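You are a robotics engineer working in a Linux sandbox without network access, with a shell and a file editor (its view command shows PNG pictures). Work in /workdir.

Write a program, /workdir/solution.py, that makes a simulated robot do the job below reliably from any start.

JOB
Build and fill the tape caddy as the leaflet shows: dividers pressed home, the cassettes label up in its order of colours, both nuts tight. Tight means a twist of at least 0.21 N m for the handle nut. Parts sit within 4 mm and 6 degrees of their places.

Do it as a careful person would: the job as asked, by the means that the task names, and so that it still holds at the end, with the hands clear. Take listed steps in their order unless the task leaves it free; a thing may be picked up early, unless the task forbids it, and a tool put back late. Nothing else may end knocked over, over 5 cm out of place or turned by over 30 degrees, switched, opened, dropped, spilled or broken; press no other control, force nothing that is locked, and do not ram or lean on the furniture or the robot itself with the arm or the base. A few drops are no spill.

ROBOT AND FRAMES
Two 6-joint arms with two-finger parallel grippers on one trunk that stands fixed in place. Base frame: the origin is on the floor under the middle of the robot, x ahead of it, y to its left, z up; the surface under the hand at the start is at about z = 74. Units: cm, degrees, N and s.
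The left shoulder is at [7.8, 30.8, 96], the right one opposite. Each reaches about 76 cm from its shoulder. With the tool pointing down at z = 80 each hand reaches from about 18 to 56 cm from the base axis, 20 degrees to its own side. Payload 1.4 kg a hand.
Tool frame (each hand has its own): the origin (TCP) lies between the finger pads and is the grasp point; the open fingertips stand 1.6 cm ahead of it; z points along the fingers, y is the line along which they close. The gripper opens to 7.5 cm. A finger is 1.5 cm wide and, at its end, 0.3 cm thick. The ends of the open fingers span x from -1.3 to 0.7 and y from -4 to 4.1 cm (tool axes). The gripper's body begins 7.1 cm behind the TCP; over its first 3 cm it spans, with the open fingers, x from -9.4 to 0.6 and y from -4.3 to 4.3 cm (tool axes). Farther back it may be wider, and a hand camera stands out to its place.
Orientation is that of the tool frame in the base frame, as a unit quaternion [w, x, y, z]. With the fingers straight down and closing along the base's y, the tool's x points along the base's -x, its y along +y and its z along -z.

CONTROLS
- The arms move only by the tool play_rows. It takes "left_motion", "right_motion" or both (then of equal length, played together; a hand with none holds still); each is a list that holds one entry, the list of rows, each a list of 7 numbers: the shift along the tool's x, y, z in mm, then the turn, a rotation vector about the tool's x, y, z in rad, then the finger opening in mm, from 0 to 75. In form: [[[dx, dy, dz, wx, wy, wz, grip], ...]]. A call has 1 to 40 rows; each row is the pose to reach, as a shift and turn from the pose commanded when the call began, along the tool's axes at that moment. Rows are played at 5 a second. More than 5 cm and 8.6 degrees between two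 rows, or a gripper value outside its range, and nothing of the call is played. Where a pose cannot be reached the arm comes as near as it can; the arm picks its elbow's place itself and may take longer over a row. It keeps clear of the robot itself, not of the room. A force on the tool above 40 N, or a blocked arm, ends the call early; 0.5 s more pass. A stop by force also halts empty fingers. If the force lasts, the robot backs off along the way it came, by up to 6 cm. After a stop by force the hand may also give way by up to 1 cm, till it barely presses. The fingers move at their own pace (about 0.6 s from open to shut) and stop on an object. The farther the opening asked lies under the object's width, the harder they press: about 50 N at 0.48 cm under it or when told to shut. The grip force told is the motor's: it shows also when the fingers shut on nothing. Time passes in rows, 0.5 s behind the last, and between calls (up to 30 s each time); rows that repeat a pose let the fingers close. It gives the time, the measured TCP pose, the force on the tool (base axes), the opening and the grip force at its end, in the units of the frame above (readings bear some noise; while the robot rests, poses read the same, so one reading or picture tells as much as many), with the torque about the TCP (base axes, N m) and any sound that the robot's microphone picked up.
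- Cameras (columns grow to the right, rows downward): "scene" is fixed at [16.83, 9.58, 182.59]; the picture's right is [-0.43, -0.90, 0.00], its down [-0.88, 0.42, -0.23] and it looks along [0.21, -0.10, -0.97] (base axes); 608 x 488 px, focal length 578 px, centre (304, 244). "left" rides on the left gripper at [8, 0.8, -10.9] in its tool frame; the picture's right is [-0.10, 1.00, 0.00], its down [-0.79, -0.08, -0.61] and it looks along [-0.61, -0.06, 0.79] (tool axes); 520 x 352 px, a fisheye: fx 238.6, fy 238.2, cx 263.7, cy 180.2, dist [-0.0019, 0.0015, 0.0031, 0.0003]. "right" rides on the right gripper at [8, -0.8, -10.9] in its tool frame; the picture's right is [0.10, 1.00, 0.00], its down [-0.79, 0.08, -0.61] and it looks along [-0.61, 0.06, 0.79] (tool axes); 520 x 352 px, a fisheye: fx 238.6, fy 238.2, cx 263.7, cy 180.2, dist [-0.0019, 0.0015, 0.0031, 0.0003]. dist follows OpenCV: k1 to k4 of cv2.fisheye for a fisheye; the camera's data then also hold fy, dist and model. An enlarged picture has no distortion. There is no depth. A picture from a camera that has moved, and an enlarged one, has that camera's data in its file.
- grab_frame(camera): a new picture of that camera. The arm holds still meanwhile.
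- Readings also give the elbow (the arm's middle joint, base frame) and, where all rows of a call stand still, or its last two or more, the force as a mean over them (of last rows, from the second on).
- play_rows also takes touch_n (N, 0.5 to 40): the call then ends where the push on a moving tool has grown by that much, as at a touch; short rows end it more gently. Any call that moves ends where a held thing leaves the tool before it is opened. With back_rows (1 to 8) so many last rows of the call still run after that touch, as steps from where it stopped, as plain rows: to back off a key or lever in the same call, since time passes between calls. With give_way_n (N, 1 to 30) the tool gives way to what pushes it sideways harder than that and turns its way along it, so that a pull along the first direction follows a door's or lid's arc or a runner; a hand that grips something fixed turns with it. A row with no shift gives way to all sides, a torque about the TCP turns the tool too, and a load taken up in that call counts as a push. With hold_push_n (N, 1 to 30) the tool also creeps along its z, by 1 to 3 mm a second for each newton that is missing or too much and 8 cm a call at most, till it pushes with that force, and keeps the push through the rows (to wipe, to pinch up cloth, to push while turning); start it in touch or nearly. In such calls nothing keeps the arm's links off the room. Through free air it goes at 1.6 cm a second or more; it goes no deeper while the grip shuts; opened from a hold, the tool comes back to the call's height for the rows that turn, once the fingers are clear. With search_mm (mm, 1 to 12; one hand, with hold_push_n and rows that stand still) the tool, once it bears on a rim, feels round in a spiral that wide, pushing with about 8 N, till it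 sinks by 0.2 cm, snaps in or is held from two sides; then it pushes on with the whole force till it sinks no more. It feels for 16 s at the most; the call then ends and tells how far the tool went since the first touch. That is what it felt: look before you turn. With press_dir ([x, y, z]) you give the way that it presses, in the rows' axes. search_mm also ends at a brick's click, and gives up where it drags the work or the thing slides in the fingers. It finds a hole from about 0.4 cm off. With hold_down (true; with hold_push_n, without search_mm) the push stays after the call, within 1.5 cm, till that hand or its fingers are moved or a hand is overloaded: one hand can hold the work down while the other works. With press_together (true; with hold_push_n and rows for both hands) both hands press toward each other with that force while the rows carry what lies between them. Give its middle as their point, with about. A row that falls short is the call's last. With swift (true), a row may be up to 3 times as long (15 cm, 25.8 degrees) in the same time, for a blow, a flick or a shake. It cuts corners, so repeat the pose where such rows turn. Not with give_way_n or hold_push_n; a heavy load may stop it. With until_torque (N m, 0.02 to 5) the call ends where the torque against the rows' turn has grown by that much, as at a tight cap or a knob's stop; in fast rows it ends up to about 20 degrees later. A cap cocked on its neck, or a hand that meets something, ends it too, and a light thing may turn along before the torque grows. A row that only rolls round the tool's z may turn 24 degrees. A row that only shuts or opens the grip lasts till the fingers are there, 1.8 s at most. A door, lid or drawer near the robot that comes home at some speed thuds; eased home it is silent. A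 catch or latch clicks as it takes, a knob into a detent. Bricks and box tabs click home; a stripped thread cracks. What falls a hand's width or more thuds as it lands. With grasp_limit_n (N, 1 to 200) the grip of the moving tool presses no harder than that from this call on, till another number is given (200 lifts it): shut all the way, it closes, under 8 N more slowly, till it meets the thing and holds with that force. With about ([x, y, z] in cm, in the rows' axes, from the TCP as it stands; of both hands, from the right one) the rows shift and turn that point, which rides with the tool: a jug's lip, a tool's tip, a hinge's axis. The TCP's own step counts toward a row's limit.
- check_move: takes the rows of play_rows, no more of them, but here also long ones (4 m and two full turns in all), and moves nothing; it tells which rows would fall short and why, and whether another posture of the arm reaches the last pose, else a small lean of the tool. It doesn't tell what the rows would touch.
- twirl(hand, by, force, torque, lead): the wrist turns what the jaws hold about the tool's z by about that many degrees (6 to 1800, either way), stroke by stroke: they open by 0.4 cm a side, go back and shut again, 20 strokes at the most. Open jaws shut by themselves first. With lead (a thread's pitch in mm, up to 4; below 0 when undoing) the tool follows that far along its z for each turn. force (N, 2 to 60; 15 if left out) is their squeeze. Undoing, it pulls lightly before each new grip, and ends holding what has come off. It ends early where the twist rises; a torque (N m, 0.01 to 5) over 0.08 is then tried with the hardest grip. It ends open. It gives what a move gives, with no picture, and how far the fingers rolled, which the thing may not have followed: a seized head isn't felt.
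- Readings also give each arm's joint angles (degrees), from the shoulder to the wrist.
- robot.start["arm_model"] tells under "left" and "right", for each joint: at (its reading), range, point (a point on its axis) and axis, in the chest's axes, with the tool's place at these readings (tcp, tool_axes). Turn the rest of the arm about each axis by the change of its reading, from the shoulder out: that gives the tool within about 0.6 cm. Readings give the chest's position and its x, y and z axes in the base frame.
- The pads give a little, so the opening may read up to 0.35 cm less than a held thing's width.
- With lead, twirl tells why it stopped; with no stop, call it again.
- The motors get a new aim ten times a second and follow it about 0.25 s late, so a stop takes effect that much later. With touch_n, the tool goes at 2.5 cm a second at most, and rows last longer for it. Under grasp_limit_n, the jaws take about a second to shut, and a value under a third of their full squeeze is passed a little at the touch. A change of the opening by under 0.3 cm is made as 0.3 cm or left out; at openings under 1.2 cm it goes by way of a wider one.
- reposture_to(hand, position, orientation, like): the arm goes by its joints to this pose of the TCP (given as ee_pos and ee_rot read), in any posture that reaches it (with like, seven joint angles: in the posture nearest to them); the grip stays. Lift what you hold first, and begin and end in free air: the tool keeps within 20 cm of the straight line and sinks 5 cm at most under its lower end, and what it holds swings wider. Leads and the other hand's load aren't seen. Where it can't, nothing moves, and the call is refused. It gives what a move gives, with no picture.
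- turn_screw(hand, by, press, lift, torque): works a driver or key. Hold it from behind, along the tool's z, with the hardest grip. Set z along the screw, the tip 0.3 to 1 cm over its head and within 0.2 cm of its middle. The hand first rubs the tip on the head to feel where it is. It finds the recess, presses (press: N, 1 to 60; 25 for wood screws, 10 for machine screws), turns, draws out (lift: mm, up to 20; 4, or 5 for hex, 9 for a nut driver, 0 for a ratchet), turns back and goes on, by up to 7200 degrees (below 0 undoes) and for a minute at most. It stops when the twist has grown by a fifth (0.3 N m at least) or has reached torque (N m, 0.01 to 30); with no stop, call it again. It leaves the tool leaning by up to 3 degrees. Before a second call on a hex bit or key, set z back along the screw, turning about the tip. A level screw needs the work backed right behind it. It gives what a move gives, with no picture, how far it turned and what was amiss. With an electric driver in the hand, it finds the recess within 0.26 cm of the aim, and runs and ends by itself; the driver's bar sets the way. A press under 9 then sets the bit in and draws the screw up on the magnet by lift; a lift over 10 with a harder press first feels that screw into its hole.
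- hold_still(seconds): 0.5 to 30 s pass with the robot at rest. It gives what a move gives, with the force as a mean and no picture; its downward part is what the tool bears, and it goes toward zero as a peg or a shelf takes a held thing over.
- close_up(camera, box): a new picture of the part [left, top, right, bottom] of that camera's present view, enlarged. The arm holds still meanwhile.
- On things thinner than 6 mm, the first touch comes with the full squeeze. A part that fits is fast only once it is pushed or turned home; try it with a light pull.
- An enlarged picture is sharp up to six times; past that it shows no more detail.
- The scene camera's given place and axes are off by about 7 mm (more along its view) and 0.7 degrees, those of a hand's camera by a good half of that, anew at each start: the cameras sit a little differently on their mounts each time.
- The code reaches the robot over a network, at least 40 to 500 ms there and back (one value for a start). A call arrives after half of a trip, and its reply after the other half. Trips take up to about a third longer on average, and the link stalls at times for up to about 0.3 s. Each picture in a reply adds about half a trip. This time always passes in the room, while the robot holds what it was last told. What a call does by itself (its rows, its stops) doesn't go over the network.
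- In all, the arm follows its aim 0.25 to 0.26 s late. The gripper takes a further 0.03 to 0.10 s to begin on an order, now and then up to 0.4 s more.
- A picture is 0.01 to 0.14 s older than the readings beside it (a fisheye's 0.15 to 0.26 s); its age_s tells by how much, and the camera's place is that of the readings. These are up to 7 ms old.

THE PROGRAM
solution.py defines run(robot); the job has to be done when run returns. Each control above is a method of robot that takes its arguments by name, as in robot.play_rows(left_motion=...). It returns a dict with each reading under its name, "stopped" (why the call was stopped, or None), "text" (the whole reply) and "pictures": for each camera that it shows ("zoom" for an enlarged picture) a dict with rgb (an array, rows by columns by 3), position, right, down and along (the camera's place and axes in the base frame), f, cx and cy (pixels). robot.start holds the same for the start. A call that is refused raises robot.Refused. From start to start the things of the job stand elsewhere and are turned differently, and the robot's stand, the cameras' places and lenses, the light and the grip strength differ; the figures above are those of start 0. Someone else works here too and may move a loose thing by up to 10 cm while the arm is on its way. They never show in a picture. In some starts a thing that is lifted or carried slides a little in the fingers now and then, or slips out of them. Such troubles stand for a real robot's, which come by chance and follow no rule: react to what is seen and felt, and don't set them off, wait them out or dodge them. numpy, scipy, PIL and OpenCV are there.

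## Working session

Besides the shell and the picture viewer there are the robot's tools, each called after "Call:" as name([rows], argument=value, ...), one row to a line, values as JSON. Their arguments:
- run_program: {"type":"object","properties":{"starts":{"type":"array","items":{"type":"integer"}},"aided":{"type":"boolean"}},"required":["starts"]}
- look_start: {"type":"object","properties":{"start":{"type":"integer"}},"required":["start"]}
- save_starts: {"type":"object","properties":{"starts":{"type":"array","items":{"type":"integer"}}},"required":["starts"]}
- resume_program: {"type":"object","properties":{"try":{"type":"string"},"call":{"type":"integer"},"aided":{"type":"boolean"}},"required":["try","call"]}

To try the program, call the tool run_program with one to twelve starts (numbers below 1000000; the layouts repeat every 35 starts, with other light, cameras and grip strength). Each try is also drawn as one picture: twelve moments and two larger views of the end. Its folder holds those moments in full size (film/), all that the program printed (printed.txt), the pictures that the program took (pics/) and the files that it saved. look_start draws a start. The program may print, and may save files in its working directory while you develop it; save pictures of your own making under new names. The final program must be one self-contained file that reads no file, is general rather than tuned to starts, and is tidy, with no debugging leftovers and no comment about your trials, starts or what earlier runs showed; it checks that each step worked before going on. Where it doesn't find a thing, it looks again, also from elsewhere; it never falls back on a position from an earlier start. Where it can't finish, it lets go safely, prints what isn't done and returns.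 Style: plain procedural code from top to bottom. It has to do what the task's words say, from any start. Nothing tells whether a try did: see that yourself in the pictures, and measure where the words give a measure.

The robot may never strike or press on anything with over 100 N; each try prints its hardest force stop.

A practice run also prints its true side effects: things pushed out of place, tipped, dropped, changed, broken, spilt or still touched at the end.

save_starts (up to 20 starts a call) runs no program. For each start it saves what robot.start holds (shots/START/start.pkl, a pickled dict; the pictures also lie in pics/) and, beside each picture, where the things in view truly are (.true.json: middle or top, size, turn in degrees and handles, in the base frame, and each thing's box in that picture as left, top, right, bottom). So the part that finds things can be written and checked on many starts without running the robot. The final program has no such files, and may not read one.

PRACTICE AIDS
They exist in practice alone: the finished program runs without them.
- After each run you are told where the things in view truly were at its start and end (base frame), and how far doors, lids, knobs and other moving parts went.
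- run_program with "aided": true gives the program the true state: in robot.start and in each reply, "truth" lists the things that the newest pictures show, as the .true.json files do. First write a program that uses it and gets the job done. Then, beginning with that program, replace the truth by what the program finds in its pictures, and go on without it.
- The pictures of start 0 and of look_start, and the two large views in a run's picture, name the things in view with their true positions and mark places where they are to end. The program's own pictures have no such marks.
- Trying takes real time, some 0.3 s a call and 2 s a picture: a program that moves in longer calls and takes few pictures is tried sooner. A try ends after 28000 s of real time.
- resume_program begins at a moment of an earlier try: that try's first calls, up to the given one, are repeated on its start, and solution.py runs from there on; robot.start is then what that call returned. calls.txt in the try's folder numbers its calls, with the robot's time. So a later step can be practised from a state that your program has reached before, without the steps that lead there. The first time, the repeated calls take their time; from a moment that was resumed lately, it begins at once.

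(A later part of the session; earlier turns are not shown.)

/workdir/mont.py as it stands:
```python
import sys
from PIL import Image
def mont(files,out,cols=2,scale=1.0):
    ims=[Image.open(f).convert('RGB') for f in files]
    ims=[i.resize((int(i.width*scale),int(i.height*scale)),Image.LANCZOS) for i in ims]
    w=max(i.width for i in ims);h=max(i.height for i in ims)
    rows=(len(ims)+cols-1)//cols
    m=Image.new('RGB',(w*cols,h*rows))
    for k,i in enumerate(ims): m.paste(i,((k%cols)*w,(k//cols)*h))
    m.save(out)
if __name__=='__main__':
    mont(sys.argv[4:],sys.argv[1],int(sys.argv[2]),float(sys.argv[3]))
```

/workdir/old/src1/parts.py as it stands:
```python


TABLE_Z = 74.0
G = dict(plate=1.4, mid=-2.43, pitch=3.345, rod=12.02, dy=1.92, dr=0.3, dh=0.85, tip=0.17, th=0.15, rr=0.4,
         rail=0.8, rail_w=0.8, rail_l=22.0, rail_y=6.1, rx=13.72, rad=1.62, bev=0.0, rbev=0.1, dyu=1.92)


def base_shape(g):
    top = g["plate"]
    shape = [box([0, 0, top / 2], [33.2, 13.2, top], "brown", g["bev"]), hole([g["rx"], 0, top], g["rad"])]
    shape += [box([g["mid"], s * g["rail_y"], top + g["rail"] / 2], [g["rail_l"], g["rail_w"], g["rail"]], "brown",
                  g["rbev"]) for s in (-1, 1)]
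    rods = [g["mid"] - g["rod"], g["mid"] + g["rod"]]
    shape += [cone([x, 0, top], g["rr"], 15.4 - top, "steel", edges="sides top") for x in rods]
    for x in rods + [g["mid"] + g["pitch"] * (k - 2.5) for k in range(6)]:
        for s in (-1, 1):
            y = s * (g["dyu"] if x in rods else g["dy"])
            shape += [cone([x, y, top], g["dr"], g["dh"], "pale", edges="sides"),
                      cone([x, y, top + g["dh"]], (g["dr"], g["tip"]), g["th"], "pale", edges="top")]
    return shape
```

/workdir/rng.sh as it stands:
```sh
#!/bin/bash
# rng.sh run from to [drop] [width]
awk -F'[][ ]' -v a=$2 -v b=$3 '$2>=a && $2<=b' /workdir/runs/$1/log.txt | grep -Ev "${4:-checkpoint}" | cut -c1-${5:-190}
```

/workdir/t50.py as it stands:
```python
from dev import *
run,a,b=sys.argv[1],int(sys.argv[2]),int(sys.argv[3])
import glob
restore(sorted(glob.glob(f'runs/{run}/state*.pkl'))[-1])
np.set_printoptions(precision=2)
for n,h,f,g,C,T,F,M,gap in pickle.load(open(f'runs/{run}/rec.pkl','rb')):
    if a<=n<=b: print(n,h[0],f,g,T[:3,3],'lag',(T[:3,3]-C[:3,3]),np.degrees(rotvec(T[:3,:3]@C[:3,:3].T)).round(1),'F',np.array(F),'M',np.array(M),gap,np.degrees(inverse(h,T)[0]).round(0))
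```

View /workdir/runs/027_start16/film.png

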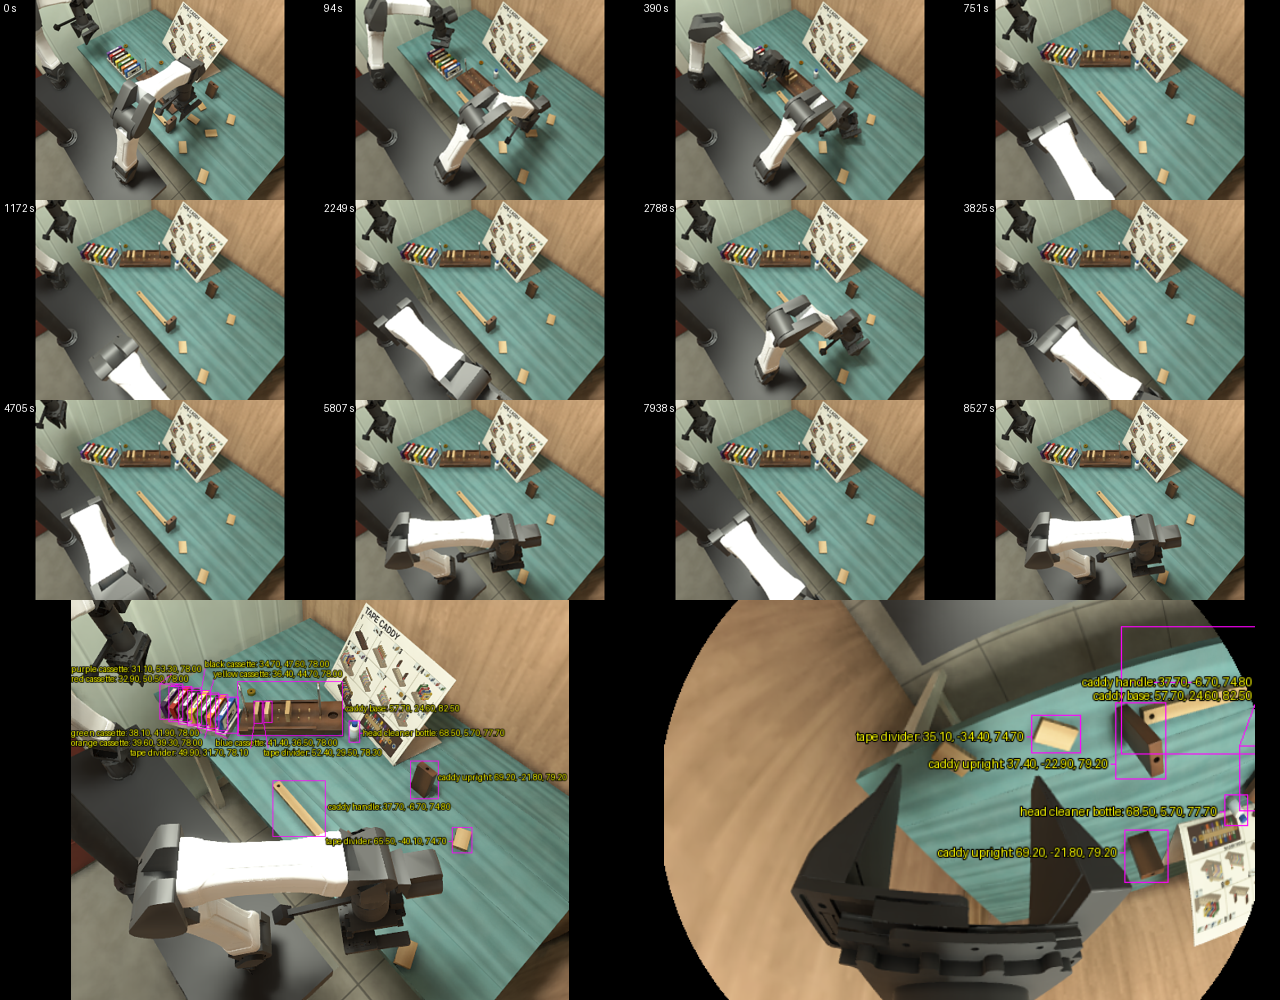

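```bash
cd /workdir && ls -la --time-style=full-iso runs/027_start*/log.txt runs/027_start*/film.png; ./rng.sh 027_start16 295 330 | cut -c1-200; python t50.py 027_start16 305 330
```

```text
-rw-r--r-- 1 agent agent 1434248 1970-01-01 00:00:00.000000000 +0000 runs/027_start14/film.png
-rw-r--r-- 1 agent agent  212769 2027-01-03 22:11:53.759721790 +0000 runs/027_start14/log.txt
-rw-r--r-- 1 agent agent 1559296 1970-01-01 00:00:00.000000000 +0000 runs/027_start15/film.png
-rw-r--r-- 1 agent agent  191592 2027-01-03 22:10:16.363745617 +0000 runs/027_start15/log.txt
-rw-r--r-- 1 agent agent 1529556 1970-01-01 00:00:00.000000000 +0000 runs/027_start16/film.png
-rw-r--r-- 1 agent agent  308871 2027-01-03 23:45:52.184090262 +0000 runs/027_start16/log.txt
-rw-r--r-- 1 agent agent 1534102 1970-01-01 00:00:00.000000000 +0000 runs/027_start3/film.png
-rw-r--r-- 1 agent agent  200114 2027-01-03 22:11:56.160325347 +0000 runs/027_start3/log.txt
[296 455s 34] track left divider 2 share 1 51 surprise 0.507 [-0.01 -0.01 -0.02 -0.17  0.24  0.01] 
[298 461s 34] track scene base share 0.881 194 surprise 0.0751 [ 0.    0.    0.    0.02 -0.01  0.02] 
[298 461s 34] track scene rack share 0.958 24 surprise 0.0704 [ 0.01 -0.01 -0.   -0.   -0.    0.  ] 
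[298 461s 34] track scene handle share 1 39 surprise 0.0725 [-0.   -0.    0.    0.01  0.01  0.03] 
[298 461s 34] track scene bottle share 0.958 24 surprise 0.0691 [-0.02  0.01 -0.03  0.03  0.05  0.  ] 
[298 461s 34] track scene upright 1 share 0.971 35 surprise 0.103 [ 0.02  0.01 -0.03  0.01 -0.03  0.  ] 
[298 461s 34] track scene divider 1 share 0.857 14 surprise 0.246 [-0.01 -0.02 -0.   -0.   -0.01  0.01] 
[298 461s 34] track scene divider 4 share 1 18 surprise 0.0396 [ 0.02 -0.02 -0.    0.04  0.01 -0.02] 
[300 464s 34] track left divider 2 share 0.784 51 surprise 0.056 [ 0.   -0.01  0.   -0.06  0.04 -0.02] 
[301 464s 34] track left base share 0.75 268 surprise 3.23 [-0.14  0.07  0.02  0.08  0.1   0.29] 
[302 464s 34] track left base share 0.817 131 surprise 1.54 [-0.    0.    0.01 -0.04 -0.02  0.02] 
[302 464s 34] track left divider 2 share 0.742 31 surprise 0.175 [ 0.   -0.02  0.   -0.04  0.04 -0.02] 
[302 464s 34] sighted left doubt 0.044 [-0.08  0.05  4.51  0.25 -0.13 -0.63]
[302 464s 34] settled 0 0.122 [-0.3 -0.4  0. ]
[304 466s 34] track left base share 0.647 266 surprise 5.93 [ 0.06 -0.06 -0.02 -0.06 -0.04 -0.13] 
[305 466s 35] track left base share 0.471 136 surprise 4.44 [ 0.01  0.01  0.03  0.07 -0.    0.01] 
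[305 466s 35] track left divider 2 share 0.767 30 surprise 0.0438 [-0.    0.   -0.   -0.02  0.01  0.01] 
[305 466s 35] sighted left doubt 0.046 [ 0.12  0.13  1.66  0.26 -0.06  0.11]
[306 466s 35] track scene base share 0.897 203 surprise 1.41 [ 0.02  0.    0.02 -0.01  0.04  0.01] 
[307 466s 35] track scene base share 0.912 260 surprise 1.57 [ 0.02 -0.    0.02 -0.02  0.    0.01] 
[307 466s 35] sighted scene doubt 0.046 [ 0.12  0.13  1.66  0.25 -0.05  0.1 ]
[309 474s 35] track right base share 0.765 221 surprise 4.31 [-0.11  0.04 -0.02  0.22  0.01  0.16] 
[310 474s 35] track right base share 0.771 288 surprise 0.981 [-0.01 -0.    0.    0.01 -0.05 -0.04] 
[310 474s 35] track right divider 2 share 0.477 44 surprise 3.83 [ 0.05  0.06 -0.05  0.29 -0.12  0.01] 
[310 474s 35] sighted right doubt 0.050 [ 0.14  0.12  1.67  0.14 -0.02  0.11]
[314 479s 35] settled 4 0.051 [-0.2 -0.2 -0.3]
[315 480s 35] sink 0.0536 [0.5 0.1 0.7] [ 1.09  0.25 11.9   0.1  -0.25 -0.01]
[316 481s 35] sink 0.105 [1.8 0.  0.5] [-0.22  0.11  9.69 -0.24  0.01 -0.03]
[317 482s 35] sink 0.135 [-1.2  0.3  1.4] [ 0.61 -0.59  7.11  0.11 -0.05  0.14]
[318 483s 35] sink 0.216 [-0.9  0.7  1.6] [-0.11 -0.29  5.12  0.11  0.05  0.08]
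[319 485s 35] sink 0.148 [-1.3  0.1  1.3] [ 0.05 -0.64  1.44  0.01 -0.1   0.04]
[320 486s 35] sink 0.359 [-2.6  0.7  4.4] [ 0.46 -1.14  0.61 -0.4  -0.23  0.25]
[321 488s 35] push 8 -0.172 [-3.9 -0.3 12.8] None
[322 490s 35] play_rows ODD {'heard': 'snap'}
[322 490s 35] push 12 0.0838 [-1.3  0.1 14.7] snap
[326 498s 35] FITTED divider 2 1 [ 0.   -0.05 -0.04 -0.04  0.    0.01]
[326 498s 35] DONE divider 2
[327 498s 36] track scene base share 0.333 48 surprise 0.0679 [ 0.    0.   -0.01  0.01 -0.   -0.01] 
[327 498s 36] track scene bottle share 0.958 24 surprise 0.103 [-0.03  0.01 -0.03  0.03  0.05  0.  ] 
[327 498s 36] track scene divider 1 share 1 21 surprise 0.567 [-0.01  0.02 -0.01  0.01 -0.02  0.01] 
[327 498s 36] track scene divider 4 share 1 18 surprise 0.0896 [ 0.04 -0.03 -0.01  0.05  0.02 -0.02] 
[327 498s 36] track scene divider 6 share 1 21 surprise 0.0231 [ 0.    0.    0.   -0.02 -0.03  0.01] 
[327 498s 36] track scene nut 1 share 1 22 surprise 0.0931 [ 0.12  0.03 -0.13 -0.    0.03  0.  ] 
[327 498s 36] track scene nut 2 share 1 22 surprise 0.109 [-0.02 -0.15 -0.13  0.04 -0.    0.  ] 
[328 498s 36] track scene base share 0.295 61 surprise 0.13 [ 0.    0.    0.    0.    0.01 -0.04] 
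[328 498s 36] SHIFTED base
[329 498s 45] RELOCATE base scene [0.38 0.35 0.35 0.34 0.33 0.33 0.33 0.3  0.28 0.27 0.25 0.25]
308 r go watch [ 50.1  -18.98  89.93] lag [-0.03 -0.14  0.16] [-0.4  0.  -0.1] F [ 0.2 -0.2  0.9] M [-0.02  0.02  0.02] 7.49 [  -3.   38.   85.   55.   26. -100.]
311 l nudge settle [49.75  0.37 80.13] lag [-0.1  -0.01  0.01] [ 0.2  0.8 -0.2] F [-1.4  1.7 -0.9] M [ 0.06  0.03 -0.01] 1.3 [ 43.  44. 103. -14. 126.  23.]
312 l nudge settle [49.8   0.15 80.07] lag [-0.1  -0.14 -0.03] [-0.1  0.3 -0.3] F [-1.2  0.3  0.5] M [ 0.05  0.06 -0.01] 1.3 [ 43.  44. 103. -16. 126.  23.]
313 l nudge settle [49.98  0.18 80.19] lag [ 0.06 -0.16  0.05] [-0.5  0.1 -0.3] F [-0.9  1.2  1.2] M [0.   0.01 0.  ] 1.3 [ 43.  44. 103. -15. 126.  23.]
314 l nudge settle [49.76  0.23 80.08] lag [-0.04 -0.16 -0.  ] [-0.4  0.  -0.4] F [-0.2 -0.2 -0.3] M [-0.05  0.01 -0.01] 1.3 [ 43.  44. 103. -15. 126.  23.]
315 l sink lower [49.79  0.33 79.86] lag [-0.03 -0.06  0.06] [-0.1  0.2 -0.4] F [0.5 0.1 0.7] M [ 0.01  0.04 -0.01] 1.3 [ 43.  44. 103. -15. 126.  23.]
316 l sink lower [49.8   0.2  79.63] lag [-0.03 -0.14  0.11] [-0.2 -0.1 -0.4] F [1.8 0.  0.5] M [ 0.03 -0.01 -0.05] 1.3 [ 43.  45. 103. -16. 127.  23.]
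317 l sink lower [49.87  0.28 79.38] lag [ 0.03 -0.07  0.14] [-0.2  0.1 -0.2] F [-1.2  0.3  1.4] M [-0.04 -0.03  0.  ] 1.3 [ 43.  45. 102. -16. 126.  23.]
318 l sink lower [49.84  0.21 79.18] lag [ 0.03 -0.11  0.22] [-0.3  0.2 -0.2] F [-0.9  0.7  1.6] M [-0.01 -0.03 -0.03] 1.3 [ 43.  46. 102. -16. 126.  23.]
319 l sink lower [49.87  0.22 78.81] lag [ 0.08 -0.1   0.15] [-0.1  0.1 -0.2] F [-1.3  0.1  1.3] M [-0.01  0.02 -0.03] 1.3 [ 43.  46. 102. -17. 126.  23.]
320 l sink lower [49.91  0.25 78.72] lag [ 0.16 -0.07  0.36] [ 0.  -0.3 -0. ] F [-2.6  0.7  4.4] M [0.   0.11 0.01] 1.3 [ 43.  46. 103. -17. 127.  23.]
321 l push bear_down [49.8   0.28 78.51] lag [ 1.81 -1.09  2.4 ] [-3.3 -5.8  1.1] F [-3.9 -0.3 12.8] M [-0.05  0.06 -0.02] 1.3 [ 44.  47. 103. -18. 127.  23.]
322 l push bear_down [49.64  0.37 78.18] lag [ 2.68 -1.62  3.29] [-4.7 -8.5  1.8] F [-1.3  0.1 14.7] M [-0.06  0.23 -0.09] 1.3 [ 44.  47. 103. -18. 127.  23.]
323 l relax bear_down [49.89  0.22 78.61] lag [ 0.25 -0.15  0.43] [-0.6 -0.9  0.3] F [-2.6  1.   5.1] M [-0.09  0.15 -0.02] 1.3 [ 44.  47. 103. -18. 127.  23.]
324 l relax bear_down [49.92  0.21 78.66] lag [ 0.03 -0.01  0.05] [-0.1 -0.3 -0.1] F [-2.2  1.3  2.2] M [-0.03  0.17  0.03] 1.3 [ 44.  47. 103. -19. 128.  23.]
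325 l set_grip let_go [49.91  0.21 78.65] lag [ 0.02 -0.01  0.04] [-0.1 -0.3 -0.1] F [-0.91  0.55  1.13] M [0.02 0.03 0.  ] 2.81 [ 44.  47. 103. -19. 128.  23.]
326 l rise let_go [50.06  0.24 82.68] lag [ 0.12  0.02 -0.22] [ 0.  -0.   0.2] F [ 0.  -0.4 -1.2] M [-0.02 -0.03  0.  ] 2.81 [ 44.  41. 102. -12. 128.  23.]
330 l go <genexpr> [27.01 43.55 96.31] lag [-0.03  0.2  -0.01] [0.1 0.4 0.2] F [-1.  -0.2 -0.6] M [ 0.07  0.01 -0.01] 2.81 [-33.  10.  99.  76.  90.  -0.]
```

```bash
cd /workdir && python t50.py 027_start16 329 340; sed -n 320,336p runs/027_start16/calls.txt | cut -c1-220; ls runs/027_start16/pics | sed -n 1,5p; ls runs/027_start16/pics | wc -l; ls runs/027_start16/o03[23]*
```

```text
330 l go <genexpr> [27.01 43.55 96.31] lag [-0.03  0.2  -0.01] [0.1 0.4 0.2] F [-1.  -0.2 -0.6] M [ 0.07  0.01 -0.01] 2.81 [-33.  10.  99.  76.  90.  -0.]
331 r go <genexpr> [ 17.39 -52.31 101.58] lag [-0.01  0.11 -0.2 ] [-0.4 -0.1  0.4] F [ 0.  -1.4  0.5] M [ 0.   -0.04  0.02] 7.49 [-67. -10. 105.  68.  78. -18.]
332 r go <genexpr> [  8.98 -50.79 103.4 ] lag [-0.   -0.07  0.14] [-0.1 -0.1  0.4] F [ 0.6 -0.8  1.4] M [-0.03 -0.01  0.04] 7.49 [-82. -20. 108.  72.  90.  -1.]
334 l go reach [47.51  0.7  95.53] lag [ 0.03 -0.14  0.1 ] [ 0.5  0.  -0.2] F [-0.3  0.4 -0.3] M [ 0.02  0.   -0.02] 2.81 [26. 39. 62. 63. 77. 96.]
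336 l go park [21.53 40.77 99.49] lag [ 0.14 -0.02 -0.01] [-0.1 -0.5  0.1] F [1.5 0.4 0.8] M [-0.01 -0.01 -0.01] 2.81 [-35. -16. 114.  74.  90.   0.]
337 l go reach [49.07 11.96 96.81] lag [ 0.04 -0.31  0.09] [-0.3  0.2  0.4] F [ 2.3 -0.9  0.8] M [0.03 0.   0.02] 2.81 [ 29.  35.  63.  71.  92. -83.]
338 l go reach [48.71  3.61 95.13] lag [-0.03 -0.23  0.12] [-0.3  0.1  0.1] F [-0.87  0.54  0.1 ] M [-0.01  0.01  0.03] 2.81 [ 37.  41.  57.  70.  92. -95.]
340 l go park [ 25.7   40.68 100.26] lag [ 0.23 -0.02  0.09] [ 0.4 -0.  -0.3] F [0.1 0.6 0.9] M [ 0.02 -0.02 -0.03] 2.81 [-26.  -9. 107.  73.  91. -11.]
320 485.9 s play_rows
321 488.4 s play_rows
322 490.3 s play_rows
323 493.1 s play_rows
324 494.4 s play_rows
325 495.8 s play_rows
326 497.9 s play_rows
327 498.1 s close_up
328 498.7 s close_up
329 499.2 s close_up
330 512.8 s play_rows
331 518.3 s play_rows
332 520.5 s play_rows
333 520.7 s close_up
334 533.5 s play_rows
335 533.6 s grab_frame
336 545.8 s play_rows
000_left.json
000_left.png
000_right.json
000_right.png
000_scene.json
1944
runs/027_start16/o0327.jpg
runs/027_start16/o0328.jpg
```

```bash
cd /workdir && ls runs/027_start16/pics | sed -n 230,300p | tr '\n' ' '; grep -nE "close_up|grab_frame" runs/027_start16/calls.txt | awk '{print NR": "$0}' | sed -n 110,150p
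```

```text
1142_zoom.png 1143_zoom.json 1143_zoom.png 1144_zoom.json 1144_zoom.png 1147_zoom.json 1147_zoom.png 1149_left.json 1149_left.png 114_zoom.json 114_zoom.png 1153_left.json 1153_left.png 1157_right.json 1157_right.png 1160_zoom.json 1160_zoom.png 1161_zoom.json 1161_zoom.png 1162_zoom.json 1162_zoom.png 1163_zoom.json 1163_zoom.png 1164_zoom.json 1164_zoom.png 1167_zoom.json 1167_zoom.png 1169_left.json 1169_left.png 1174_right.json 1174_right.png 1179_left.json 1179_left.png 117_zoom.json 117_zoom.png 1183_zoom.json 1183_zoom.png 1184_zoom.json 1184_zoom.png 1185_zoom.json 1185_zoom.png 1186_zoom.json 1186_zoom.png 1187_zoom.json 1187_zoom.png 1190_zoom.json 1190_zoom.png 1192_left.json 1192_left.png 1195_right.json 1195_right.png 1199_left.json 1199_left.png 119_zoom.json 119_zoom.png 1203_zoom.json 1203_zoom.png 1204_zoom.json 1204_zoom.png 1205_zoom.json 1205_zoom.png 1206_zoom.json 1206_zoom.png 1207_zoom.json 1207_zoom.png 1210_zoom.json 1210_zoom.png 1213_left.json 1213_left.png 1219_right.json 1219_right.png 110: 270:270 414.6 s close_up
111: 278:278 425.0 s close_up
112: 279:279 425.3 s close_up
113: 283:283 440.2 s close_up
114: 284:284 440.8 s close_up
115: 286:286 443.1 s close_up
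116: 293:293 451.3 s close_up
117: 296:296 455.1 s close_up
118: 298:298 461.5 s close_up
119: 300:300 464.0 s close_up
120: 301:301 464.3 s grab_frame
121: 302:302 464.6 s close_up
122: 304:304 466.6 s grab_frame
123: 305:305 467.1 s close_up
124: 306:306 467.6 s close_up
125: 307:307 467.9 s close_up
126: 309:309 474.4 s grab_frame
127: 310:310 474.7 s close_up
128: 327:327 498.1 s close_up
129: 328:328 498.7 s close_up
130: 329:329 499.2 s close_up
131: 333:333 520.7 s close_up
132: 335:335 533.6 s grab_frame
133: 339:339 553.4 s grab_frame
134: 343:343 575.2 s close_up
135: 344:344 576.1 s close_up
136: 345:345 576.6 s close_up
137: 346:346 577.0 s close_up
138: 347:347 577.8 s close_up
139: 348:348 578.2 s close_up
140: 349:349 578.7 s close_up
141: 352:352 595.7 s close_up
142: 355:355 610.5 s grab_frame
143: 359:359 629.6 s grab_frame
144: 361:361 642.6 s grab_frame
145: 362:362 650.7 s close_up
146: 364:364 661.3 s grab_frame
147: 367:367 669.1 s grab_frame
148: 368:368 669.7 s grab_frame
149: 370:370 675.7 s grab_frame
150: 371:371 676.7 s close_up
```

```bash
cd /workdir/runs/027_start16 && python ../../mont.py /workdir/v/m.png 3 0.7 o0298.jpg o0327.jpg o0328.jpg pics/329_zoom.png pics/333_zoom.png pics/335_left.png
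```

```text
Traceback (most recent call last):
  File "/workdir/runs/027_start16/../../mont.py", line 12, in <module>
    mont(sys.argv[4:],sys.argv[1],int(sys.argv[2]),float(sys.argv[3]))
    ~~~~^^^^^^^^^^^^^^^^^^^^^^^^^^^^^^^^^^^^^^^^^^^^^^^^^^^^^^^^^^^^^^
  File "/workdir/runs/027_start16/../../mont.py", line 4, in mont
    ims=[Image.open(f).convert('RGB') for f in files]
         ~~~~~~~~~~^^^
FileNotFoundError: [Errno 2] No such file or directory: 'pics/329_zoom.png'
```

View /workdir/v/m.png

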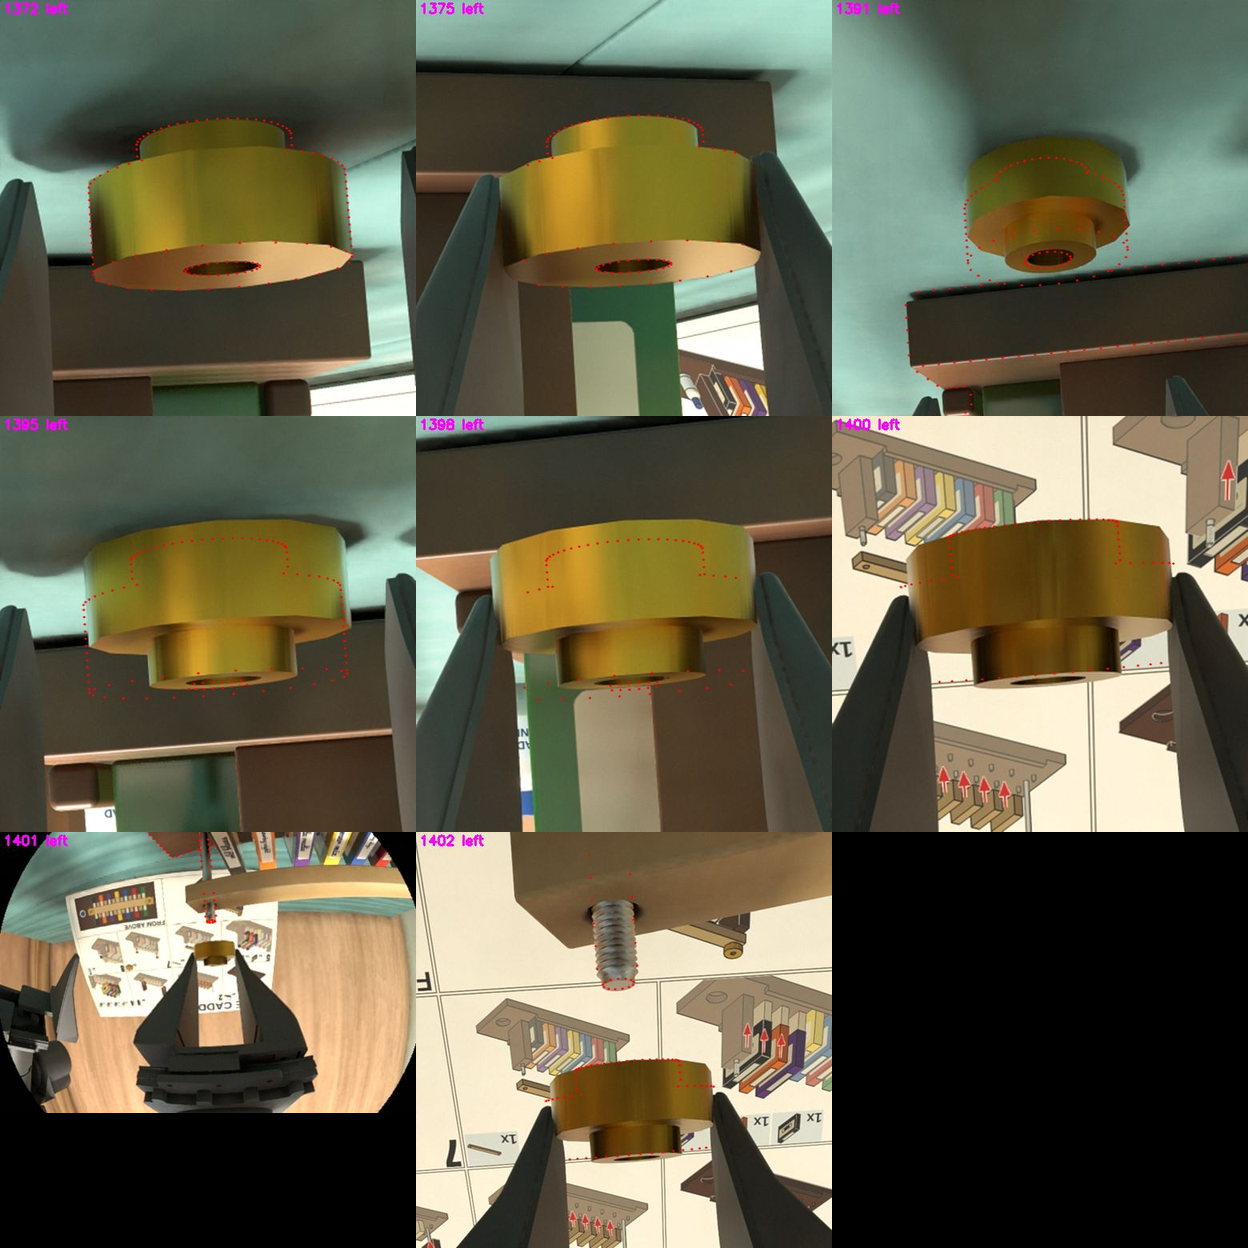

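```bash
cd /workdir/runs/027_start16 && ls pics | grep -E "^3[2-4][0-9]_.*png" | tr '\n' ' '; python ../../mont.py /workdir/v/m.png 3 0.6 o0298.jpg o0327.jpg o0328.jpg $(ls pics/* | grep -E "pics/3[2-4][0-9]_.*png" | sed -n 3,8p)
```

```text
324_zoom.png 325_zoom.png 327_zoom.png 334_zoom.png 337_zoom.png 340_zoom.png 342_zoom.png 343_left.png 344_zoom.png 346_left.png 347_zoom.png 348_zoom.png 349_zoom.png 
```

View /workdir/v/m.png

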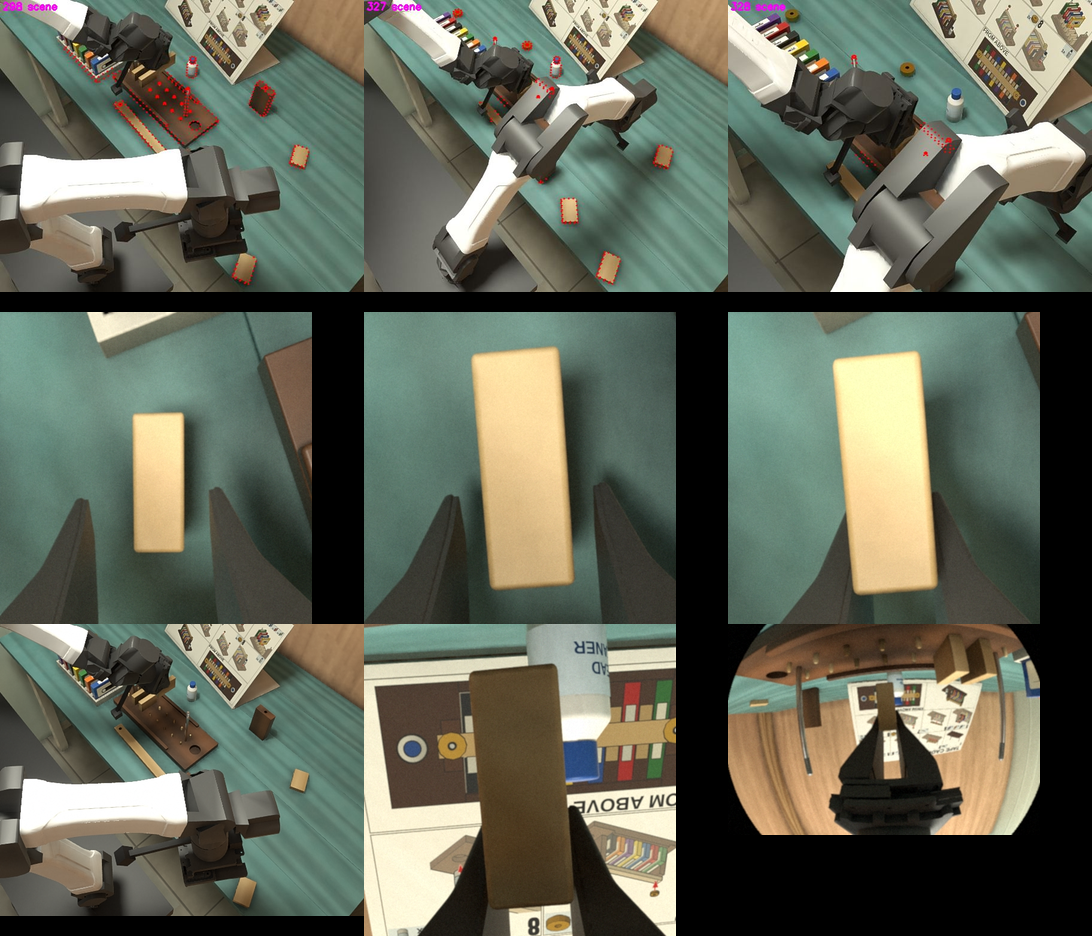

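```bash
cd /workdir && cat src/parts.py src/shapes.py
```

```text
# ---------------------------------------------------------------- the parts and the robot as solids

PLATE, RAIL, MIDDLE, PITCH, ROD, ROD_TOP, DOWEL, RECESS = 2.0, 0.9, -2.4, 3.35, 12.025, 15.4, 1.9, 13.7
COLOURS = ("green", "red", "blue", "yellow", "purple", "orange", "black")
SIZE = dict(divider=(1.4, 6.0, 3.8), upright=(2.0, 5.6, 10.5), cassette=(1.7, 10.9, 6.9), handle=(27.0, 2.6, 1.6),
            nut=(2.9, 2.9, 1.5), bottle=(3.0, 3.0, 7.4), rack=(23.7, 12.4, 2.4), leaflet=(0.2, 41.7, 29.8))
FIXTURES, ROUND = ("base", "rack", "leaflet"), ("nut", "bottle")
RACK_SLOTS = [np.array([3.3 * (k - 3), 0, 2.85]) for k in range(7)]
PANEL = np.array([-0.11, -10.0, -10.3])


def base_shape():
    shape = [box([0, 0, PLATE / 2], [33.2, 13.2, PLATE], "brown", 0.02), hole([RECESS, 0, PLATE], 1.62)]
    shape += [box([MIDDLE, s * 6.1, PLATE + RAIL / 2], [22.0, 1.0, RAIL], "brown", 0.2) for s in (-1, 1)]
    rods = [MIDDLE - ROD, MIDDLE + ROD]
    shape += [cone([x, 0, PLATE], 0.38, ROD_TOP - PLATE - 0.1, "steel", edges="sides") for x in rods]
    shape += [cone([x, 0, ROD_TOP - 0.1], (0.38, 0.3), 0.1, "steel", edges="top") for x in rods]
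    for x in rods + [MIDDLE + PITCH * (k - 2.5) for k in range(6)]:
        for y in (-DOWEL, DOWEL):
            shape += [cone([x, y, PLATE], 0.3, 0.9, "pale", edges="sides"),
                      cone([x, y, PLATE + 0.9], (0.3, 0.18), 0.2, "pale", edges="top")]
    return shape


def part_shape(kind, colour=None):
    """A part's solids about its middle; the base has its origin on the table."""
    if kind == "base":
        return base_shape()
    if kind == "divider":
        return [box([0, 0, 0], SIZE[kind], "pale", 0.08)]
    if kind == "upright":
        return [box([0, 0, 0], SIZE[kind], "brown", 0.05), hole([0, 0, 5.25], 0.47), hole([0, 0, -5.25], 0.47)]
    if kind == "handle":
        return [box([0, 0, 0], SIZE[kind], "pale", 0.08)] + [
            hole([x, 0, z], 0.49) for x in (-ROD, ROD) for z in (-0.8, 0.8)]
    if kind == "cassette":
        return [box([0, 0, 0], SIZE[kind], colour, 0.1), box([0, 0, 3.45], [1.14, 6.25, 0.02], "white"),
                box([0, 0, 0.3], [1.72, 9.0, 4.4], "sticker", edges=False)]
    if kind == "nut":
        return [cone([0, 0, -0.25], 1.48, 1.0, "brass"), cone([0, 0, -0.75], 0.9, 0.5, "brass", edges="sides foot"),
                hole([0, 0, 0.75], 0.43), hole([0, 0, -0.75], 0.43)]
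    if kind == "bottle":
        return [cone([0, 0, -3.7], 1.51, 5.25, "white", edges="sides foot"),
                cone([0, 0, 1.55], (1.51, 0.9), 0.75, "white", edges=""), cone([0, 0, 2.33], 0.88, 1.37, "cap")]
    if kind == "leaflet":
        return [box([0, 0, 0], SIZE[kind], "paper"), box(PANEL, [0.02, 17.2, 6.85], "panel")]
    return [box([0, 0, 0], SIZE[kind], "tray", 0.05)] + [
        dict(s, T=shift(slot) @ s["T"]) for slot in RACK_SLOTS for s in part_shape("cassette", "mixed")]


def part_blocks(kind):
    """The boxes (pose, half sizes) that stand for a part when paths are checked."""
    if kind == "leaflet":
        return [(shift([1.5, 0, 0]), np.array([2.2, 21.8, 15.8]))]
    if kind != "base":
        return [(np.eye(4), np.array(SIZE[kind]) / 2)]
    boxes = [([0, 0, 1.0], [16.6, 6.6, 1.0])]
    for s in (-1, 1):
        boxes += [([MIDDLE, s * 6.1, 2.45], [11.0, 0.5, 0.45]), ([MIDDLE, s * DOWEL, 2.55], [ROD + 0.3, 0.3, 0.55]),
                  ([MIDDLE + s * ROD, 0, ROD_TOP / 2], [0.45, 0.45, ROD_TOP / 2])]
    return [(shift(centre), np.array(half)) for centre, half in boxes]


@lru_cache(None)
def part_balls(kind):
    """Points on a part's edges and faces, as balls with no radius."""
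    half = np.array(SIZE[kind]) / 2
    grid = np.stack(np.meshgrid(*[np.linspace(-h, h, int(h / 0.55) + 2) for h in half]), -1).reshape(-1, 3)
    grid = grid[np.sum(np.isclose(np.abs(grid), half), 1) >= 2]
    if kind in ("nut", "bottle"):
        grid[:, :2] = unit(grid[:, :2]) * half[0]
    return np.column_stack([grid, np.zeros(len(grid))])


def kind_of(name):
    return "cassette" if name in COLOURS else name.split()[0]


def add_thing(name, T, cov, parent=None):
    THING[name] = dict(kind=kind_of(name), shape=part_shape(kind_of(name), name), blocks=part_blocks(kind_of(name)))
    set_block(name, T, cov, parent)


FINGER = [(1.6, -0.6, 0.3), (0.9, -1.2, 0.45), (0.2, -1.85, 0.55), (-0.5, -2.4, 0.65), (-1.2, -3.0, 0.78),
          (-2.4, -4.1, 1.3), (-3.6, -5.5, 1.85), (-4.4, -7.2, 2.2), (-4.9, -9.4, 2.5), (-6.7, -9.4, 2.5)]


@lru_cache(64)
def hand_shape(gap, grow=0.15):
    solids = []
    for s in (-1, 1):
        for part in (FINGER[:5], FINGER[4:7], FINGER[6:]):
            solids.append(hull([(x, s * (gap / 2 + t), z) for z, back, thick in part
                                for x in (back, 0.65) for t in (0, thick)], grow))
    solids.append(hull([(x, y, z) for x in (-9.5, 1.0) for y in (-6.3, 6.3) for z in (-6.0, -8.6)], grow))
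    solids.append(hull([(x, y, z) for x in (-7.5, -1.3) for y in (-3.2, 3.2) for z in (-8.6, -20)], grow))
    return solids


@lru_cache(64)
def hand_balls(hand, gap):
    """The gripper as balls (x, y, z, radius) in the tool frame, with more margin far from the fingertips."""
    balls = []
    for z, back, thick in FINGER:
        for x in np.linspace(back, 0.6, int((0.6 - back) / 1.2) + 2):
            balls += [(x, s * (gap / 2 + t), z, np.clip(-0.05 * (z + 1), 0, 0.25)) for s in (-1, 1) for t in (0, thick)]
    balls += [(x, y, -7.7, 1.35) for x in np.linspace(-8.5, -0.3, 6) for y in np.linspace(-3.4, 3.4, 5)]
    balls += [(-4.4, 0, z, 3.4) for z in (-10.3, -12.3, -14.3)] + [(-8.2, 0, -9.6, 2.0)]
    side = 0.85 if hand == "left" else -0.85
    balls += [(x, side, -12.1, 1.0) for x in np.linspace(-1, 7, 7)] + [(8.6, side, -11.8, 1.75)]
    return np.array(balls)


def arm_balls(hand, q):
    """The wrist, forearm and upper arm as balls, for joint readings of any leading shape."""
    a = ARM[hand]
    q = q + VALUE[hand + " zero"]
    az, pitch = q[..., 0] * a["side"], q[..., 1] + q[..., 2] + q[..., 3]

    def ray(angle):
        return np.stack([np.sin(angle) * np.cos(az), np.sin(angle) * np.sin(az), np.cos(angle)], -1)

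    shoulder = [a["foot"][0], a["foot"][1], a["height"]] + a["out"] * ray(az * 0 + np.pi / 2)
    elbow = shoulder + a["upper"] * ray(q[..., 1])
    fourth = elbow + a["fore"] * ray(q[..., 1] + q[..., 2] - a["bend"])
    wrist = fourth + a["drop"] * ray(pitch)
    points = [wrist, wrist + 5.0 * ray(pitch - np.pi / 2), fourth]
    points += [fourth + (elbow - fourth) * k for k in (0.25, 0.5, 0.75, 1.0)]
    points += [elbow + (shoulder - elbow) * k for k in (0.33, 0.66, 1.0)]
    radii = np.array([3.8, 3.8, 4.6, 3.8, 3.8, 4.2, 5.5, 4.0, 4.0, 5.0])
    points = apply(foot_error(hand), np.stack(points, -2))
    return np.concatenate([points, np.broadcast_to(radii[:, None], points.shape[:-1] + (1,))], -1)


@lru_cache(16)
def lump(radius):
    return hull(radius * unit(np.array(np.meshgrid(*[[-1, 0, 1]] * 3)).reshape(3, -1).T), 0.0)


def arm_solids(hand, with_camera=True):
    T = where(hand)
    solids = spread_out(hand_shape(round(ARM[hand]["gap"], 1)), T)
    if with_camera:
        solids += [(T @ shift([x, 0, -12]), lump(r)) for x, r in ((1.5, 1.6), (4.5, 1.6), (8.5, 2.6))]
    return solids + [(shift(b[:3]), lump(round(b[3] + 1.2, 1))) for b in arm_balls(hand, ARM[hand]["joints"])]


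# ---------------------------------------------------------------- solids, and how a camera sees them

PAINT = dict(table=(110, 165, 160), pale=(232, 198, 132), brown=(150, 102, 76), brass=(228, 175, 42),
             white=(235, 232, 222), hole=(45, 35, 25), tray=(200, 198, 185), cap=(70, 110, 215),
             green=(55, 145, 65), red=(205, 45, 40), blue=(55, 100, 200), yellow=(240, 205, 45),
             purple=(110, 55, 160), orange=(240, 125, 45), black=(52, 54, 54), paper=(235, 232, 222),
             panel=(150, 102, 76))


def box(centre, size, paint, bevel=0.0, edges=True):
    half = np.array(size, float) / 2
    return dict(kind="box", T=shift(centre), half=half, paint=paint, bevel=bevel, edges=edges,
                normals=np.vstack([np.eye(3), -np.eye(3)]), offsets=np.tile(half, 2), reach=np.linalg.norm(half))


def cone(foot, radii, height, paint, turn=(0, 0, 0), edges="sides top foot"):
    """A cylinder or a cone's stump that stands on foot, along z turned by turn."""
    a = np.arange(16) * np.pi / 8
    r0, r1 = np.broadcast_to(radii, 2)
    slope = np.arctan2(r0 - r1, height)
    normals = np.vstack([np.column_stack([np.cos(a) * np.cos(slope), np.sin(a) * np.cos(slope),
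                                          np.full(16, np.sin(slope))]), UP, -UP])
    R = rot(turn)
    return dict(kind="cone", T=pose(R, foot + R[:, 2] * height / 2), radii=(r0, r1), paint=paint, edges=edges,
                half=np.array([max(r0, r1), max(r0, r1), height / 2]), normals=normals,
                offsets=np.r_[np.full(16, (r0 + r1) / 2 * np.cos(slope)), height / 2, height / 2],
                reach=np.hypot(max(r0, r1), height / 2))


def hole(centre, radius):
    """The dark mouth of a hole in a top or bottom face."""
    return cone(centre, radius, 0.004, "hole", (np.pi * (centre[2] < 0), 0, 0), "top")


def hull(points, grow):
    points = np.array(points, float)
    middle = points.mean(0)
    planes = np.unique(np.round(ConvexHull(points - middle).equations, 5), axis=0)
    return dict(kind="hull", T=shift(middle), paint="robot", edges=False, normals=planes[:, :3],
                offsets=grow - planes[:, 3], reach=np.linalg.norm(points - middle, axis=1).max() + 2 * grow)


def spread_out(shape, T):
    return [(T @ s["T"], s) for s in shape]


def cast(origin, directions, solids):
    """For each ray: the distance to the first solid, its index (-1 for none) and the normal there."""
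    n = len(directions)
    depth, index, normal = np.full(n, np.inf), np.full(n, -1), np.zeros((n, 3))
    for k, (T, s) in enumerate(solids):
        to = T[:3, 3] - origin
        across = np.sum(to * to, -1) - np.sum(to * directions, 1) ** 2
        near = np.flatnonzero(across < s["reach"] ** 2)
        if len(near) == 0:
            continue
        normals = s["normals"] @ T[:3, :3].T
        rate = directions[near] @ normals.T + 1e-12
        t = (s["offsets"] + (to[near] if to.ndim == 2 else to) @ normals.T) / rate
        entries = np.where(rate < 0, t, -np.inf)
        face = entries.argmax(1)
        enter = entries[np.arange(len(near)), face]
        hit = (enter < np.where(rate > 0, t, np.inf).min(1)) & (enter > 0) & (enter < depth[near])
        depth[near[hit]], index[near[hit]], normal[near[hit]] = enter[hit], k, normals[face[hit]]
    return depth, index, normal


def outline(s, eye, spacing):
    """The edges of a solid as seen from eye: a list of (points, tangents) in the solid's frame."""
    found, half = [], s["half"]

    def line(a, b):
        length = np.linalg.norm(b - a)
        n = int(np.clip(length / spacing, 1, 30) + 0.99)
        found.append((a + np.outer((np.arange(n) + 0.5) / n, b - a), np.tile((b - a) / length, (n, 1))))

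    if s["kind"] == "box":
        for i in range(3):
            j, k = (i + 1) % 3, (i + 2) % 3
            for sj, sk in ((1, 1), (1, -1), (-1, 1), (-1, -1)):
                seen = int(sj * eye[j] > half[j]) + int(sk * eye[k] > half[k])
                if seen == 0 or half[i] < 0.15:
                    continue
                mid, out, along = np.zeros(3), np.zeros(3), np.eye(3)[i]
                mid[j], mid[k], out[j], out[k] = sj * (half[j] - s["bevel"]), sk * (half[k] - s["bevel"]), sj, sk
                if seen == 1:
                    out[j], out[k] = mid[k] - eye[k], eye[j] - mid[j]
                    out *= np.sign(out[j] * sj + out[k] * sk)
                mid += s["bevel"] * unit(out)
                end = along * (half[i] - min(0.15, half[i] / 3))
                line(mid - end, mid + end)
        return found
    r0, r1 = s["radii"]
    facing = np.arctan2(eye[1], eye[0])
    spread = np.arccos(np.clip((r0 + (r1 - r0) * (eye[2] + half[2]) / (2 * half[2]))
                               / (np.hypot(eye[0], eye[1]) + 1e-9), -1, 1))
    if "sides" in s["edges"] and 0.05 < spread < 3.1:
        for a in (facing - spread, facing + spread):
            c = np.array([np.cos(a), np.sin(a), 0])
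            line(c * r0 - half[2] * UP, c * r1 + half[2] * UP)
    for name, r, z in (("top", r1, half[2]), ("foot", r0, -half[2])):
        span = np.pi if np.sign(z) * (eye[2] - z) > 0 else spread
        if name in s["edges"] and (span == np.pi or half[2] > 0.01):
            n = int(np.clip(2 * span * r / spacing, 8 * span / np.pi, 24) + 0.5)
            a = facing + span * ((np.arange(n) + 0.5) / max(n, 1) * 2 - 1)
            found.append((np.column_stack([r * np.cos(a), r * np.sin(a), np.full(n, z)]),
                          np.column_stack([-np.sin(a), np.cos(a), np.zeros(n)])))
    return found
```

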